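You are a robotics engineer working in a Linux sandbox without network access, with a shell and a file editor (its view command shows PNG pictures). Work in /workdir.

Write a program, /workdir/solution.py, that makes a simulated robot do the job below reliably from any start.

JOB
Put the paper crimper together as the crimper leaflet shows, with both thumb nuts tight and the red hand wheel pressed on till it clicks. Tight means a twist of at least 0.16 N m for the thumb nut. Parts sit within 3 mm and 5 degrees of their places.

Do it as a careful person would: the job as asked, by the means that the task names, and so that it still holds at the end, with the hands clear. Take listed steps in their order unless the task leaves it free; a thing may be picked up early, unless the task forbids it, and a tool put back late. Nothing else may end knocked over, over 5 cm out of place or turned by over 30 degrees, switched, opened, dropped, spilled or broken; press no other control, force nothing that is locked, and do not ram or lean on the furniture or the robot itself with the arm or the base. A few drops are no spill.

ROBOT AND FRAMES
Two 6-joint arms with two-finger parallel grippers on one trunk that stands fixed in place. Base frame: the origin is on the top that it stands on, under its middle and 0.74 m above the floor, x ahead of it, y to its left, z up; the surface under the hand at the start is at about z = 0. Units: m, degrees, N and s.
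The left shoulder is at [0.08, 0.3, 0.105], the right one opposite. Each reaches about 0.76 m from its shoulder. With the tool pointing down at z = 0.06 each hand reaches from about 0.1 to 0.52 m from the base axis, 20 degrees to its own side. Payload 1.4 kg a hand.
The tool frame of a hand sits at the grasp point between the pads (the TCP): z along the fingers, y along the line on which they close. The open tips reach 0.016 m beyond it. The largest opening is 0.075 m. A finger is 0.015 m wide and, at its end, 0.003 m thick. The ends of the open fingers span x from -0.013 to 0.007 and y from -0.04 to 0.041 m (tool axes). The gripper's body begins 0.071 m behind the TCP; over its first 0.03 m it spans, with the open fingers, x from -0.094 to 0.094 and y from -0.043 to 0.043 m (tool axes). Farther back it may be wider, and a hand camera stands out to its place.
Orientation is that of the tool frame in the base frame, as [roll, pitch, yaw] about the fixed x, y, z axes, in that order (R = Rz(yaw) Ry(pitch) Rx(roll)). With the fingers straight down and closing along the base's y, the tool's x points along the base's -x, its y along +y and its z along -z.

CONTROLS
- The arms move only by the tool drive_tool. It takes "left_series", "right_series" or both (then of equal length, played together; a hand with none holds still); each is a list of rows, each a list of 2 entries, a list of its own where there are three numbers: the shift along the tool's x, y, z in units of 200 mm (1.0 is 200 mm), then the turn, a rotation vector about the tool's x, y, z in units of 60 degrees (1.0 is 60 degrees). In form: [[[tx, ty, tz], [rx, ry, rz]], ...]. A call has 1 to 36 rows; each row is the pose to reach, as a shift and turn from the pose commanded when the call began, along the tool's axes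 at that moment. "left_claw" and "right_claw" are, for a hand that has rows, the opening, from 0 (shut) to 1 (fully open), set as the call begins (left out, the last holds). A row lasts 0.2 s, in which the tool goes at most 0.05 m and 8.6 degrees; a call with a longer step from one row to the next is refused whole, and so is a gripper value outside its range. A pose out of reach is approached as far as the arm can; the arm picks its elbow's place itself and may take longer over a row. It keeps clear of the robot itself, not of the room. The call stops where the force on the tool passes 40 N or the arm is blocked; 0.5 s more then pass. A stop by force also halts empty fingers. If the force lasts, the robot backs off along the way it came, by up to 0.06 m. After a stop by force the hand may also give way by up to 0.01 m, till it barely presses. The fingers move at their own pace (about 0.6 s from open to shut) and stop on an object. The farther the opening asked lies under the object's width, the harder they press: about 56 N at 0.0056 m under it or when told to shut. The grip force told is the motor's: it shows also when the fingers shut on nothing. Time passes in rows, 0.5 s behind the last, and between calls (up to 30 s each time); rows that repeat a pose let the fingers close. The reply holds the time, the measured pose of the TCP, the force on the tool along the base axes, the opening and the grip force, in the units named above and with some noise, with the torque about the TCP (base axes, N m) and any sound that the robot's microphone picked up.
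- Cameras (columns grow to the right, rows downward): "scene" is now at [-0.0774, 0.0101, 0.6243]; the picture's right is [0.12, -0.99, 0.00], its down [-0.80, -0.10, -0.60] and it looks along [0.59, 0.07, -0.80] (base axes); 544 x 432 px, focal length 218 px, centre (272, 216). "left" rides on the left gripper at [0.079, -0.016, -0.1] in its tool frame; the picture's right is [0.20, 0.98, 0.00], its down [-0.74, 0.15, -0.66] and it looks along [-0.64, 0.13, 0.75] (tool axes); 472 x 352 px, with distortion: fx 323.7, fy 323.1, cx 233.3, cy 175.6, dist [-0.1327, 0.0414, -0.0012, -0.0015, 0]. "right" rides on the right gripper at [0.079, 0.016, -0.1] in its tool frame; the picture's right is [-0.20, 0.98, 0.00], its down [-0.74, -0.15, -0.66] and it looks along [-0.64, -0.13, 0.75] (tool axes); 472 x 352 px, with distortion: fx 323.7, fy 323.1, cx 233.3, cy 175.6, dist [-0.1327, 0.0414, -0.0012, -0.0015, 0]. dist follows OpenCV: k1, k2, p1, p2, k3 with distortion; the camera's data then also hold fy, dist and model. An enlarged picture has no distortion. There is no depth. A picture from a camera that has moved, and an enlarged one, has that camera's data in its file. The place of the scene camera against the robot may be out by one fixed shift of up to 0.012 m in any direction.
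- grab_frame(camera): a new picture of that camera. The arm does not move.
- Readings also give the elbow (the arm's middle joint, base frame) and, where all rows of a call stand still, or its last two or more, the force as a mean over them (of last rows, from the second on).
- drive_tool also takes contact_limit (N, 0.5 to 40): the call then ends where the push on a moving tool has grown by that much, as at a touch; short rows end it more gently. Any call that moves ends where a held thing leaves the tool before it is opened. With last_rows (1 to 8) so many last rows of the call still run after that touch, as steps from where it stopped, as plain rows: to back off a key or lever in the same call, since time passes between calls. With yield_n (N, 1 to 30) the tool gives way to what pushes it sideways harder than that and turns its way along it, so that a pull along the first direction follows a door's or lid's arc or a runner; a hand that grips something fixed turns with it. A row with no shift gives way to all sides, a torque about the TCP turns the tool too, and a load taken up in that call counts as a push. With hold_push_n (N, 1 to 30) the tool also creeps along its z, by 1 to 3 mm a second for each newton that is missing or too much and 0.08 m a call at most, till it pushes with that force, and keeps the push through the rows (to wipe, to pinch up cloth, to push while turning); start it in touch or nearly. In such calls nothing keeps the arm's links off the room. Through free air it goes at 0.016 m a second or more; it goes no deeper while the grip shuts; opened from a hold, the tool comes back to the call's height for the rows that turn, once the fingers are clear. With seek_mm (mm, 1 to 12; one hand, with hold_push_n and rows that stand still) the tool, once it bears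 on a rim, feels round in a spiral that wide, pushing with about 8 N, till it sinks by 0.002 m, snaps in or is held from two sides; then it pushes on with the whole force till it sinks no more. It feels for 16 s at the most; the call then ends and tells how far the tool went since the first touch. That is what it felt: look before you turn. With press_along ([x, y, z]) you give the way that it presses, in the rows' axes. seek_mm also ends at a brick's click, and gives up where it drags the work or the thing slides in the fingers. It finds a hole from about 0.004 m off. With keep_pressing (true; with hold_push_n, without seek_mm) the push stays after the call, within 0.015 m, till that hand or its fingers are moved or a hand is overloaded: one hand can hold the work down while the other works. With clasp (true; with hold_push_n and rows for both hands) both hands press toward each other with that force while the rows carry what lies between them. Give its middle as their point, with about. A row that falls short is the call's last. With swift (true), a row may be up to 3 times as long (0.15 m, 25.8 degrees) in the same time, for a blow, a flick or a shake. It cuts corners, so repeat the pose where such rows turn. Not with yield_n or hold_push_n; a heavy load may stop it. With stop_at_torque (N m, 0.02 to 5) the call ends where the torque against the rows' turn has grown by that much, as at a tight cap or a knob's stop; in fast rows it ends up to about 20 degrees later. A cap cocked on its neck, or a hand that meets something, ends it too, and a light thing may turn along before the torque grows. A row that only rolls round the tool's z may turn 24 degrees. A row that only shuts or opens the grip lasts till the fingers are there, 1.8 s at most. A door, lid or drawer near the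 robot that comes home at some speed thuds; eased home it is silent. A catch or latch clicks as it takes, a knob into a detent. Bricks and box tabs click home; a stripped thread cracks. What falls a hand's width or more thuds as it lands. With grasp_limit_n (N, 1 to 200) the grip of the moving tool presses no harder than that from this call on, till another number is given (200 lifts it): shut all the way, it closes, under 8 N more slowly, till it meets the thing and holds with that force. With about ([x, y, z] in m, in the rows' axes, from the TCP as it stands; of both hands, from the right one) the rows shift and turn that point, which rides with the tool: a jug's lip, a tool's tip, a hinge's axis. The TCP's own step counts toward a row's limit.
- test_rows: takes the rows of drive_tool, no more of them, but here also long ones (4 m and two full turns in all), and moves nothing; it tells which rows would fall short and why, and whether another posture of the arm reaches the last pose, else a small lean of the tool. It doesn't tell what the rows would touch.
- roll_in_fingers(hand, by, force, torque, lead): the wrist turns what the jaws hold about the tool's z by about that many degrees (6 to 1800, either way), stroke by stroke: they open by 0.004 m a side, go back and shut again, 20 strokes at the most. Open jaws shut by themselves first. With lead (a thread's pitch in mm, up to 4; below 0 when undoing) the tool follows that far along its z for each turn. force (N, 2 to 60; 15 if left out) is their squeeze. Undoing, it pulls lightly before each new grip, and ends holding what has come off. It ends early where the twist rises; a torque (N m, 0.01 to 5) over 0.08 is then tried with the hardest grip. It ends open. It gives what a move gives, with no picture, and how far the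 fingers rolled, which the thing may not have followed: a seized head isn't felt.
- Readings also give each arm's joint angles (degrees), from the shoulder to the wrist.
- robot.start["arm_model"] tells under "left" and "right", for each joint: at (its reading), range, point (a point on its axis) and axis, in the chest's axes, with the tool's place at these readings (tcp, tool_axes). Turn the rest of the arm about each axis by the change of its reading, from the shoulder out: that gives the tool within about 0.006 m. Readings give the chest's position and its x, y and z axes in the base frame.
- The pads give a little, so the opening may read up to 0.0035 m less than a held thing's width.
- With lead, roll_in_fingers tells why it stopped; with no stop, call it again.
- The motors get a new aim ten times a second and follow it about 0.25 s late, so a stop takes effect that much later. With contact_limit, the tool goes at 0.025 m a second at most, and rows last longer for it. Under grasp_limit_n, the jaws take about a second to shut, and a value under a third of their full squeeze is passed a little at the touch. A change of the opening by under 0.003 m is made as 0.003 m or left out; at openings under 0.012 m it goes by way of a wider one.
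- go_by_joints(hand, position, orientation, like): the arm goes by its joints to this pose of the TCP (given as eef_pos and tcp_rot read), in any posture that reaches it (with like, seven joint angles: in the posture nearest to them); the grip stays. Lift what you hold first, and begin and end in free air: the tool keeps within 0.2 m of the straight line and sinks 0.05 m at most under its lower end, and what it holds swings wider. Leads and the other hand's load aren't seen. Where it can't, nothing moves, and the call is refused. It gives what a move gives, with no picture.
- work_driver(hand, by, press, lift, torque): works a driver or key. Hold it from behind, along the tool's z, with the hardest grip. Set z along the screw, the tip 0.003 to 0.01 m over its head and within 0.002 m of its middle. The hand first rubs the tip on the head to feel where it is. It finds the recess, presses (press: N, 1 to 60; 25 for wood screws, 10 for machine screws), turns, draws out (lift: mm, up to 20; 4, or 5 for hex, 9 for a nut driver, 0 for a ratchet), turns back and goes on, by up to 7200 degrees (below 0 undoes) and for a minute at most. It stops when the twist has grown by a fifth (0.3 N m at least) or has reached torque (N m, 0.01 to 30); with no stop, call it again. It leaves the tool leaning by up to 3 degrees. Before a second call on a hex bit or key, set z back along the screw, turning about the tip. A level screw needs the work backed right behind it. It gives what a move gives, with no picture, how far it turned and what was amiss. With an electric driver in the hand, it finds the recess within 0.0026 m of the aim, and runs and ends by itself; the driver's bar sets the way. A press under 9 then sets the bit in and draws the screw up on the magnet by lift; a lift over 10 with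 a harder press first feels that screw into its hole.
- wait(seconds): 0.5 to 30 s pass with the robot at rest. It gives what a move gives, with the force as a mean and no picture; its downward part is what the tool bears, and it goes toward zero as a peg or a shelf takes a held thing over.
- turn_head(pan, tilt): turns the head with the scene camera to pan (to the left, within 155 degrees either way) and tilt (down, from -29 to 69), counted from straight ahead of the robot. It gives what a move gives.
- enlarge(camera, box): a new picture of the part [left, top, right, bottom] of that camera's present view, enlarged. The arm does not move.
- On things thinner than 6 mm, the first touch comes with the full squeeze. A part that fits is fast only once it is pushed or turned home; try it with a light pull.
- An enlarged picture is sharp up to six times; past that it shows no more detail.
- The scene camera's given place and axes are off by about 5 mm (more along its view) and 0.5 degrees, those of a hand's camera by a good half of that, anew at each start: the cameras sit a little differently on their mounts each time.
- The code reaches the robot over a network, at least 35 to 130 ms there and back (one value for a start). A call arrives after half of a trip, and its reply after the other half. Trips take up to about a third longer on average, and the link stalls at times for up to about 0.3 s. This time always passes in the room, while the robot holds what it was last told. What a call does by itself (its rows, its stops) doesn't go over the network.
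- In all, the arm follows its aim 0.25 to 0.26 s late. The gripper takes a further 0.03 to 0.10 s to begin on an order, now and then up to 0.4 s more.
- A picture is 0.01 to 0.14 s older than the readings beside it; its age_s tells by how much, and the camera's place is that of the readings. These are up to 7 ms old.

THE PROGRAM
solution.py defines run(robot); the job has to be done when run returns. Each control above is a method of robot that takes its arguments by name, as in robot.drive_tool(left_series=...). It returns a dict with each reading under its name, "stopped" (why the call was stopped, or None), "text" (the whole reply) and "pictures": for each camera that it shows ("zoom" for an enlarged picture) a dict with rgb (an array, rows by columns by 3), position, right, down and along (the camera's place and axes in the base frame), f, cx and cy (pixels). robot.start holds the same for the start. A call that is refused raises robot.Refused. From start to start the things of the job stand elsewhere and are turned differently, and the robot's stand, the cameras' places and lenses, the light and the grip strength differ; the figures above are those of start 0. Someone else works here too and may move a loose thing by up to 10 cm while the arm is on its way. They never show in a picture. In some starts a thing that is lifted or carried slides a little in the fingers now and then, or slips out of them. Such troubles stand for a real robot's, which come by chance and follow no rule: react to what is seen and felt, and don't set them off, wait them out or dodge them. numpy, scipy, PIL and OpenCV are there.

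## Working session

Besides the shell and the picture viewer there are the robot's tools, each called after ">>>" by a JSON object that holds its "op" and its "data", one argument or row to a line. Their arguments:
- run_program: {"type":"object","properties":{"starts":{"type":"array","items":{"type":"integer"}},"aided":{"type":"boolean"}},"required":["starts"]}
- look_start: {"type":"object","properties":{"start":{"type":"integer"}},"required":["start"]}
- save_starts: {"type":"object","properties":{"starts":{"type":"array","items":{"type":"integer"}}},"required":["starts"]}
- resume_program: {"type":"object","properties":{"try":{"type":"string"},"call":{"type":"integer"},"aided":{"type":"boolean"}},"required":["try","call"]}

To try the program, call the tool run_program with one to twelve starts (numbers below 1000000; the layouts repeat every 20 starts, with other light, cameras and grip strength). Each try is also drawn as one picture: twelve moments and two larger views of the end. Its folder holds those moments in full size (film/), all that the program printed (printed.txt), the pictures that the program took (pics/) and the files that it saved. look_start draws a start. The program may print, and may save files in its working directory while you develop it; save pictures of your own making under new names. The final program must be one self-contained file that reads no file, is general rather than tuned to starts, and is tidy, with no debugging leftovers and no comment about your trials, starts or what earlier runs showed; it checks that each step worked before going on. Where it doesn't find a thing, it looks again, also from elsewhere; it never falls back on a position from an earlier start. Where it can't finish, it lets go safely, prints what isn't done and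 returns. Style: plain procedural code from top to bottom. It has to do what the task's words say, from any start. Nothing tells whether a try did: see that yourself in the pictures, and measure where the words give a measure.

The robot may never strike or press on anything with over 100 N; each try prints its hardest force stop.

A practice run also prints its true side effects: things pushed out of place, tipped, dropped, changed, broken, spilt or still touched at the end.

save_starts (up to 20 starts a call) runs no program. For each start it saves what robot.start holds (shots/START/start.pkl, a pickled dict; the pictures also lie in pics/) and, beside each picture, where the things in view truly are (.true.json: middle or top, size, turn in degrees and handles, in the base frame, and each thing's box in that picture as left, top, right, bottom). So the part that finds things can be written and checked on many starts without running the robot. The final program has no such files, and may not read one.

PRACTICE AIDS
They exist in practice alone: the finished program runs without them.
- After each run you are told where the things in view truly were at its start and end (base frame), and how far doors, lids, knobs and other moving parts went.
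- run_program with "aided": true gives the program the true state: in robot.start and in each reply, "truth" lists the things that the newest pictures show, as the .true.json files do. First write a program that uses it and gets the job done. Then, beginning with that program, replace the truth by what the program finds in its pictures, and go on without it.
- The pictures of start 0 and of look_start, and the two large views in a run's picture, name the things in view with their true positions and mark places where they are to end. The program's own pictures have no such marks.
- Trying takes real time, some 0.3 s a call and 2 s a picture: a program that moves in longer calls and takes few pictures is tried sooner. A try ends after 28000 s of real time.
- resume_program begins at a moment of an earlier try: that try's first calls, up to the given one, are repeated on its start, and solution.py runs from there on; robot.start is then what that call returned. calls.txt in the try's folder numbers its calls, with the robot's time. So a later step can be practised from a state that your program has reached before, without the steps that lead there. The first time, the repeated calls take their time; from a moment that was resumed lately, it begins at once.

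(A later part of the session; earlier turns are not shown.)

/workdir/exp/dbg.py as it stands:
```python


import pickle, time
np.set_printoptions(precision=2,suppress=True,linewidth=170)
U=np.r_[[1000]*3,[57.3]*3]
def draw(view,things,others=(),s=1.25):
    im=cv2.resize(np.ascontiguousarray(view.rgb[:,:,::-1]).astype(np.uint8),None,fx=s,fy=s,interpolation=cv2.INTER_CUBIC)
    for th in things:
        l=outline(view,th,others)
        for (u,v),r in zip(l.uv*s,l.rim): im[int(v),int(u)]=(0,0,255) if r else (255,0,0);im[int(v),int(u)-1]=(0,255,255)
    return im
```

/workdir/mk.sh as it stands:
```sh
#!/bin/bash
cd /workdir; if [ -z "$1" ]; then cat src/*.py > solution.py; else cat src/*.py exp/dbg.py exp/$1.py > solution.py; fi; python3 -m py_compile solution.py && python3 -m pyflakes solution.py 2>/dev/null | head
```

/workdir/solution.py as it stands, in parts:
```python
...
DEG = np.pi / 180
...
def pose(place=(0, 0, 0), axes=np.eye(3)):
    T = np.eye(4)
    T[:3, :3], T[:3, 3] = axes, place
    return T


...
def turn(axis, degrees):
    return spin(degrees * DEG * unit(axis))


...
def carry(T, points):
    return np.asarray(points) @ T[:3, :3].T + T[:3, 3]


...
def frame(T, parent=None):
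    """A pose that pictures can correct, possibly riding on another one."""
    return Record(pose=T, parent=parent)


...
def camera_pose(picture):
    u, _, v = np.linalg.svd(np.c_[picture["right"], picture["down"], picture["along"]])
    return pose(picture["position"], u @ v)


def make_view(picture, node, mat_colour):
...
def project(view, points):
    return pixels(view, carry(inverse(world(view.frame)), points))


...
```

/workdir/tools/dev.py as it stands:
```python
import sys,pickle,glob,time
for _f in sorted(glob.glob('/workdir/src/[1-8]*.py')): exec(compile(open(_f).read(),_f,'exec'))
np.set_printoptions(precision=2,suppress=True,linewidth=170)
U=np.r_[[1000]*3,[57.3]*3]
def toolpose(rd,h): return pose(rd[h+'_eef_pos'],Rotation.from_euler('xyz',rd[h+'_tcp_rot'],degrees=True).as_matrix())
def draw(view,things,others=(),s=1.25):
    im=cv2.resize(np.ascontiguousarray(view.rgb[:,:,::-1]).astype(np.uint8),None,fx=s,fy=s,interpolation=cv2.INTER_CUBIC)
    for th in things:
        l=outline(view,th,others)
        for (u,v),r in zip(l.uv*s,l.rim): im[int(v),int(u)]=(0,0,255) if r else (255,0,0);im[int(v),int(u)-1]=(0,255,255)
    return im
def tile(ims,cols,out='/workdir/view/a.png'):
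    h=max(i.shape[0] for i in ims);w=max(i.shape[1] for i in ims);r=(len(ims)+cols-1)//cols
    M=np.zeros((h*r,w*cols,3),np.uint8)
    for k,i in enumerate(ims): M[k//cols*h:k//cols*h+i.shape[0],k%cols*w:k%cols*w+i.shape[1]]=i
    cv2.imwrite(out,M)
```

>>> {"op": "run_program", "data": {
  "starts": [3,9]
}}

```text
start 3: the program ran to its end; ended at 120 s after 134 calls; force stops 0; side effects: none; picture: runs/008_start3/film.png
truly, at the start (base frame, m): driving roller middle [0.265, 0.19, 0.024], turned 10.0 degrees; idler roller middle [0.327, 0.196, 0.024], turned -4.0 degrees; pressure block middle [0.22, -0.039, 0.023], turned 109.0 degrees; pressure block middle [0.222, -0.201, 0.023], turned -34.0 degrees; bridge plate middle [0.363, -0.186, 0.023], turned -90.0 degrees; thumb nut middle [0.407, -0.089, 0.017], turned -173.0 degrees; thumb nut middle [0.429, -0.229, 0.017], turned 120.0 degrees; hand wheel middle [0.404, 0.186, 0.03], turned -180.0 degrees; crimper leaflet middle [0.58, 0.052, 0.133], turned -89.0 degrees; crimper project board middle [0.337, 0.0, 0.014], turned -90.0 degrees; crimper stand middle [0.305, 0.0, 0.064], turned -90.0 degrees; purple scrapbook album middle [0.617, 0.575, 0.048], turned -95.0 degrees; grey scrapbook album middle [0.617, 0.575, 0.016], turned -87.0 degrees; red twine spool middle [0.677, -0.53, 0.04], turned 90.0 degrees; green twine spool middle [0.637, -0.61, 0.04], turned 90.0 degrees
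truly, at the end (base frame, m): driving roller middle [0.265, 0.19, 0.024], turned 10.0 degrees; idler roller middle [0.327, 0.196, 0.024], turned -4.0 degrees; pressure block middle [0.22, -0.039, 0.023], turned 109.0 degrees; pressure block middle [0.222, -0.201, 0.023], turned -34.0 degrees; bridge plate middle [0.363, -0.186, 0.023], turned -90.0 degrees; thumb nut middle [0.407, -0.089, 0.017], turned -173.0 degrees; thumb nut middle [0.429, -0.229, 0.017], turned 120.0 degrees; hand wheel middle [0.404, 0.186, 0.03], turned -180.0 degrees; crimper stand middle [0.305, 0.0, 0.064], turned -90.0 degrees; crimper project board middle [0.337, 0.0, 0.014], turned -90.0 degrees; crimper leaflet middle [0.58, 0.052, 0.133], turned -89.0 degrees; purple scrapbook album middle [0.617, 0.575, 0.048], turned -95.0 degrees; grey scrapbook album middle [0.617, 0.575, 0.016], turned -87.0 degrees
True [291.91 -13.86   0.    -0.     0.01  -0.34] [-4.01 -3.54 -4.82  0.25 -0.48  0.16]
True [-0.2   1.57  5.83 -0.19 -0.16 -0.25]
True dq [-0.07 -0.2   0.02  0.26  0.08  0.11] vis [-16.56 -13.1    6.42   0.58  -5.7   -0.9 ] err [-17.88 -14.62   6.91   0.47  -5.6   -1.38]
True dq [ 0.01  0.18  0.19  0.38 -0.11  0.14] vis [-1.43  1.85  0.79 -0.42  0.22 -0.48] err [-3.42  1.12 -1.42 -0.74  0.96 -0.57]
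True dq [ 0.03 -0.05  0.18 -0.28 -0.07 -0.06] vis [ 1.57 -2.09 -1.16  0.23  0.22 -0.34] err [ 1.95 -1.29 -1.46  0.42  0.   -0.03]
True dq [ 0.02  0.52 -0.22  0.11  0.14 -0.02] vis [ 0.63 -2.19 -0.6  -0.24  0.08 -0.41] err [-0.04  0.53 -2.21 -0.37  0.26  0.22]
True dq [ 0.03  0.27 -0.07  0.08 -0.02  0.09] vis [-0.35  0.22  0.3  -0.    0.02  0.01] err [-0.33  0.28 -0.94 -0.24  0.21 -0.04]

start 9: the program ran to its end; ended at 127 s after 134 calls; force stops 0; side effects: none; picture: runs/008_start9/film.png
truly, at the start (base frame, m): driving roller middle [0.265, 0.19, 0.024], turned 10.0 degrees; idler roller middle [0.327, 0.196, 0.024], turned -8.0 degrees; pressure block middle [0.202, 0.003, 0.013], turned 4.0 degrees; pressure block middle [0.203, -0.225, 0.013], turned -76.0 degrees; bridge plate middle [0.363, -0.186, 0.023], turned -90.0 degrees; thumb nut middle [0.403, -0.034, 0.017], turned -38.0 degrees; thumb nut middle [0.451, -0.218, 0.017], turned -9.0 degrees; hand wheel middle [0.404, 0.186, 0.03], turned -180.0 degrees; crimper stand middle [0.305, 0.0, 0.064], turned -90.0 degrees; crimper project board middle [0.337, 0.0, 0.014], turned -90.0 degrees; crimper leaflet middle [0.59, 0.023, 0.133], turned -90.0 degrees; purple scrapbook album middle [0.617, 0.575, 0.048], turned -95.0 degrees; grey scrapbook album middle [0.617, 0.575, 0.016], turned -87.0 degrees; red twine spool middle [0.677, -0.53, 0.04], turned 90.0 degrees; green twine spool middle [0.637, -0.61, 0.04], turned 90.0 degrees
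truly, at the end (base frame, m): driving roller middle [0.265, 0.19, 0.024], turned 10.0 degrees; idler roller middle [0.327, 0.196, 0.024], turned -8.0 degrees; pressure block middle [0.202, 0.003, 0.013], turned 4.0 degrees; pressure block middle [0.203, -0.225, 0.013], turned -76.0 degrees; bridge plate middle [0.363, -0.186, 0.023], turned -90.0 degrees; thumb nut middle [0.403, -0.034, 0.017], turned -38.0 degrees; thumb nut middle [0.451, -0.218, 0.017], turned -9.0 degrees; hand wheel middle [0.404, 0.186, 0.03], turned -180.0 degrees; crimper stand middle [0.305, 0.0, 0.064], turned -90.0 degrees; crimper project board middle [0.337, 0.0, 0.014], turned -90.0 degrees; crimper leaflet middle [0.59, 0.023, 0.133], turned -90.0 degrees; purple scrapbook album middle [0.617, 0.575, 0.048], turned -95.0 degrees; grey scrapbook album middle [0.617, 0.575, 0.016], turned -87.0 degrees
True [300.68  -5.98  -0.    -0.     0.01  -0.49] [-2.27  0.66  1.8  -0.06 -0.08 -0.01]
True [ 2.96  0.12 -3.34 -0.11  0.08  0.03]
True dq [-0.14 -0.17 -0.07  0.15 -0.06 -0.31] vis [ -7.69 -10.44  -0.8   -4.1    0.02   4.75] err [ -8.11 -12.08   0.09  -4.21  -0.12   4.66]
True dq [-0.27  0.35 -0.04 -0.03  0.07 -0.28] vis [ 3.32 -0.27  2.04 -0.99 -0.25 -0.29] err [ 5.25 -1.37  0.49 -1.26 -0.19 -0.2 ]
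True dq [ 0.16 -0.16  0.17 -0.12  0.28  0.46] vis [ 0.66 -1.74 -1.18 -0.06  0.19  0.03] err [-0.06 -1.87 -0.83 -0.12  0.07 -0.33]
True dq [ 0.32  0.26  0.19  0.15 -0.09 -0.01] vis [ 0.66 -1.99 -1.03 -0.31  0.16 -0.43] err [-2.64  1.26 -2.93 -0.33  0.59  0.41]
True dq [ 0.21  0.25  0.08 -0.06  0.15  0.01] vis [-0.41  0.06 -0.04 -0.04 -0.08  0.09] err [-0.92  0.76 -1.74 -0.31  0.05  0.26]
```

```bash
cd /workdir && cat > /tmp/t.py <<'E'
import pickle,numpy as np
np.set_printoptions(precision=2,suppress=True,linewidth=170)
for s in(3,9):
    L=pickle.load(open(f'runs/008_start{s}/log.pkl','rb'))
    for k in range(6):
        G=L[k*10:k*10+10];j=G[0][0]
        print('J',j,'want',np.array([g[1] for g in G]));print('     enc',np.array([g[2][j] for g in G]));print('     vis',np.array([g[3] for g in G]))
        print('     rest rms',np.sqrt(np.mean([g[4]**2 for g in G],0)),'others enc',np.sqrt(np.mean([np.delete(g[2],j)**2 for g in G],0)),'lead',G[-1][5])
E
python3 /tmp/t.py
```

```text
J 0 want [ 0.35  0.15 -0.57  0.24 -0.51  0.29  0.09  0.47  0.25 -0.49]
     enc [ 0.36  0.21 -0.6   0.24 -0.5   0.2   0.02  0.54  0.26 -0.47]
     vis [ 0.36  0.08 -0.44  0.05 -0.3   0.01  0.01  0.57  0.33 -0.46]
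     rest rms [0.04 0.03 0.06 0.01 0.02 0.01] others enc [0.05 0.08 0.06 0.03 0.07] lead [-0.62  0.62]
J 4 want [-0.24 -0.15  0.29 -0.22 -0.47  0.33  0.59 -0.58 -0.46  0.22]
     enc [ 0.02 -0.   -0.01 -0.14 -0.57  0.15  0.77 -0.57 -0.63  0.14]
     vis [-0.   -0.01  0.05 -0.13 -0.56  0.03  0.78 -0.5  -0.59  0.01]
     rest rms [0.04 0.04 0.05 0.02 0.02 0.02] others enc [0.05 0.03 0.04 0.04 0.06] lead [-0.75  0.87]
J 3 want [ 0.16 -0.58  0.14  0.4   0.48  0.4  -0.56 -0.35 -0.32  0.41]
     enc [-0.01 -0.65  0.03 -0.03  0.31  0.31 -0.   -0.2  -0.79  0.3 ]
     vis [-0.   -0.63  0.01  0.01  0.31  0.23 -0.02 -0.07 -0.82  0.33]
     rest rms [0.06 0.05 0.05 0.02 0.02 0.02] others enc [0.06 0.06 0.07 0.05 0.07] lead [-0.88  1.19]
J 1 want [-0.52  0.39 -0.52  0.34  0.35  0.47  0.16  0.44  0.49 -0.5 ]
     enc [-0.07  0.01 -0.84 -0.02  0.06  0.59  0.36  0.37  0.34 -0.2 ]
     vis [-0.09  0.   -0.73  0.01  0.02  0.55  0.34  0.34  0.41 -0.14]
     rest rms [0.05 0.05 0.01 0.02 0.01 0.01] others enc [0.05 0.08 0.07 0.06 0.04] lead [-1.31  1.13]
J 5 want [-0.18 -0.12  0.53 -0.54 -0.22  0.08  0.45  0.51 -0.19  0.41]
     enc [-0.12 -0.18  0.25 -0.14 -0.17  0.05  0.21  0.5  -0.3   0.56]
     vis [-0.11 -0.13  0.22 -0.1  -0.21  0.    0.24  0.55 -0.3   0.59]
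     rest rms [0.03 0.09 0.09 0.01 0.01 0.  ] others enc [0.05 0.04 0.05 0.05 0.04] lead [-0.88  0.73]
J 2 want [ 0.58 -0.16 -0.33 -0.55  0.3   0.09 -0.43  0.51 -0.54  0.21]
     enc [ 0.94  0.   -0.49 -0.73  0.21  0.19 -0.24  0.37 -0.31  0.71]
     vis [ 1.   -0.03 -0.55 -0.74  0.15  0.32 -0.34  0.49 -0.48  0.69]
     rest rms [0.09 0.07 0.05 0.02 0.03 0.02] others enc [0.05 0.08 0.07 0.04 0.06] lead [-1.38  0.47]
J 0 want [ 0.35  0.15 -0.57 -0.3   0.51  0.29  0.09  0.47 -0.25  0.49]
     enc [ 0.36  0.12 -0.91 -0.39  0.58  0.32 -0.03  0.6  -0.26  0.39]
     vis [ 0.32  0.06 -1.02 -0.18  0.41  0.39  0.01  0.62 -0.26  0.38]
     rest rms [0.05 0.04 0.06 0.02 0.01 0.02] others enc [0.05 0.05 0.04 0.02 0.04] lead [-0.59  0.74]
J 4 want [-0.24 -0.15  0.29 -0.22 -0.47  0.33  0.59 -0.58  0.46  0.36]
     enc [-0.07 -0.01  0.09 -0.15 -0.71  0.36  0.34 -0.41  0.36  0.38]
     vis [-0.03 -0.03 -0.01 -0.03 -0.76  0.35  0.32 -0.35  0.32  0.33]
     rest rms [0.06 0.07 0.07 0.02 0.02 0.03] others enc [0.05 0.04 0.06 0.06 0.04] lead [-1.    0.87]
J 3 want [-0.16 -0.58  0.14  0.4   0.48  0.4  -0.1  -0.35  0.32 -0.11]
     enc [-0.01 -0.79  0.23  0.32  0.19  0.93 -0.05 -0.41  0.43  0.04]
     vis [-0.06 -0.68  0.25  0.22  0.24  0.83 -0.02 -0.51  0.46 -0.01]
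     rest rms [0.05 0.05 0.08 0.02 0.01 0.02] others enc [0.06 0.06 0.09 0.05 0.05] lead [-0.99  0.53]
J 1 want [ 0.41  0.39 -0.22  0.34 -0.35 -0.47  0.16  0.44  0.49 -0.5 ]
     enc [ 0.01  0.01  0.01  0.8  -0.03 -0.9  -0.02  0.43  0.51  0.  ]
     vis [-0.01 -0.   -0.02  0.95 -0.02 -0.96  0.01  0.34  0.58 -0.03]
     rest rms [0.05 0.1  0.02 0.01 0.03 0.02] others enc [0.11 0.08 0.07 0.05 0.04] lead [-1.4   0.84]
J 5 want [-0.18 -0.12  0.53 -0.54 -0.22  0.08  0.45 -0.51 -0.23 -0.41]
     enc [-0.24  0.03  0.6  -0.09 -0.21  0.09  0.49 -0.57 -0.3  -0.56]
     vis [-0.23  0.01  0.52 -0.06 -0.12 -0.    0.5  -0.5  -0.41 -0.54]
     rest rms [0.04 0.09 0.09 0.02 0.02 0.01] others enc [0.03 0.05 0.05 0.06 0.05] lead [-0.86  0.65]
J 2 want [ 0.5   0.16 -0.33 -0.55  0.3   0.09 -0.43  0.51 -0.54  0.21]
     enc [ 0.56  0.72 -0.44 -0.6   0.27 -0.03 -0.63  0.21 -0.47  0.47]
     vis [ 0.65  0.69 -0.45 -0.63  0.28 -0.   -0.65  0.21 -0.54  0.52]
     rest rms [0.09 0.14 0.15 0.02 0.03 0.02] others enc [0.06 0.05 0.04 0.05 0.07] lead [-0.98  0.59]
```

```bash
cd /workdir
cat > /tmp/t.py <<'E'
import sys,json;sys.path.insert(0,'/workdir/tools')
from dev import *
ims=[]
for n in range(20):
    T={t['name']:t for t in json.load(open(f'/workdir/shots/{n}/pics/000_scene.true.json'))['things']}
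    L,S=T['crimper leaflet'],T['crimper stand'];print(n,(np.array(L['centre'])-S['centre'])[:2]*1000,L['yaw']+90,end=' | ')
    if n in(10,1,4):
        st=pickle.load(open(f'/workdir/shots/{n}/start.pkl','rb'));p=st['pictures']['scene'];v=make_view(p,frame(camera_pose(p)),(0,0,4))
        im=cv2.resize(np.ascontiguousarray(p['rgb'][:,:,::-1]),None,fx=2,fy=2)
        for a,c in((20,(0,0,255)),(28,(0,255,0)),(36,(255,0,0))):
            P=carry(pose(L['centre']*np.array([1,1,0]),turn(Z,L['yaw']+90)),[[-.0965+z*np.tan(a*DEG),y,z] for y,z in((.21,0),(.21,.265),(-.21,.265),(-.21,0))])
            cv2.polylines(im,[(project(v,P)*2).astype(np.int32)],True,c,1)
        ims.append(im[100:560,300:850])
tile(ims,3)
print([ (t['name'],(np.array(t['centre'])-[.305,0,0])*1000) for t in json.load(open(f'/workdir/shots/3/pics/000_scene.true.json'))['things']][-4:])
E
python3 /tmp/t.py; head -c 1500 runs/008_start3/calls.txt
```

```text
0 [284.  -3.] 3.0 | 1 [274. -55.] 1.0 | 2 [282.  11.] -1.0 | 3 [275.  52.] 1.0 | 4 [279.  51.] -2.0 | 5 [283. -80.] 2.0 | 6 [281. -14.] 3.0 | 7 [285.  65.] 0.0 | 8 [284.   5.] 1.0 | 9 [285.  23.] 0.0 | 10 [278. -76.] 1.0 | 11 [272.   0.] 0.0 | 12 [275.  12.] 0.0 | 13 [278. -10.] 2.0 | 14 [272.   0.] 0.0 | 15 [272.   0.] 0.0 | 16 [285. -31.] 4.0 | 17 [281. -52.] 3.0 | 18 [272.   0.] 0.0 | 19 [277. -24.] 0.0 | [('purple scrapbook album', array([312., 575.,  48.])), ('grey scrapbook album', array([312., 575.,  16.])), ('red twine spool', array([ 372., -530.,   40.])), ('green twine spool', array([ 332., -610.,   40.]))]
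1 0.2 s enlarge
2 0.4 s enlarge
3 1.3 s enlarge
4 1.4 s enlarge
5 4.8 s drive_tool
6 4.9 s enlarge
7 7.9 s drive_tool
8 7.9 s enlarge
9 10.8 s drive_tool
10 10.9 s enlarge
11 13.0 s drive_tool
12 13.1 s enlarge
13 14.9 s drive_tool
14 14.9 s enlarge
15 16.8 s drive_tool
16 16.9 s enlarge
17 18.6 s drive_tool
18 18.6 s enlarge
19 20.3 s drive_tool
20 20.4 s enlarge
21 22.1 s drive_tool
22 22.1 s enlarge
23 23.8 s drive_tool
24 23.9 s enlarge
25 25.6 s drive_tool
26 25.6 s enlarge
27 27.4 s drive_tool
28 27.4 s enlarge
29 29.1 s drive_tool
30 29.2 s enlarge
31 30.9 s drive_tool
32 30.9 s enlarge
33 32.6 s drive_tool
34 32.7 s enlarge
35 34.4 s drive_tool
36 34.4 s enlarge
37 36.1 s drive_tool
38 36.1 s enlarge
39 37.8 s drive_tool
40 37.9 s enlarge
41 39.6 s drive_tool
42 39.6 s enlarge
43 41.3 s drive_tool
44 41.4 s enlarge
45 43.0 s drive_tool
46 43.1 s enlarge
47 44.8 s drive_tool
48 44.9 s enlarge
49 46.5 s drive_tool
50 46.6 s enlarge
51 48.2 s drive_tool
52 48.3 s enlarge
53 50.0 s drive_tool
54 50.0 s enlarge
55 51.7 s drive_tool
56 51.8 s enlarge
57 53.5 s drive_tool
58 53.5 s enlarge
59 55.2 s drive_tool
60 55.3 s enlarge
61 57.0 s drive_tool
62 57.0 s enlarge
63 58.7 s drive_tool
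64 58.8 s enlarge
65 60.4 s drive_tool
66 60.5 s enlarge
67 62.2 s drive_tool
68 62.2 s enlarge
69 63.9 s drive_tool
70 64.0 s enlarge
71 65.7 s drive_tool
72 65.7 s enlarge
73 67.4 s drive_tool
74 67.5 s enlarge
75 69.1 s drive_tool
76 69.2 s enlarge
77 70.8 s drive_tool
78 70.9 s enlarge
79
```

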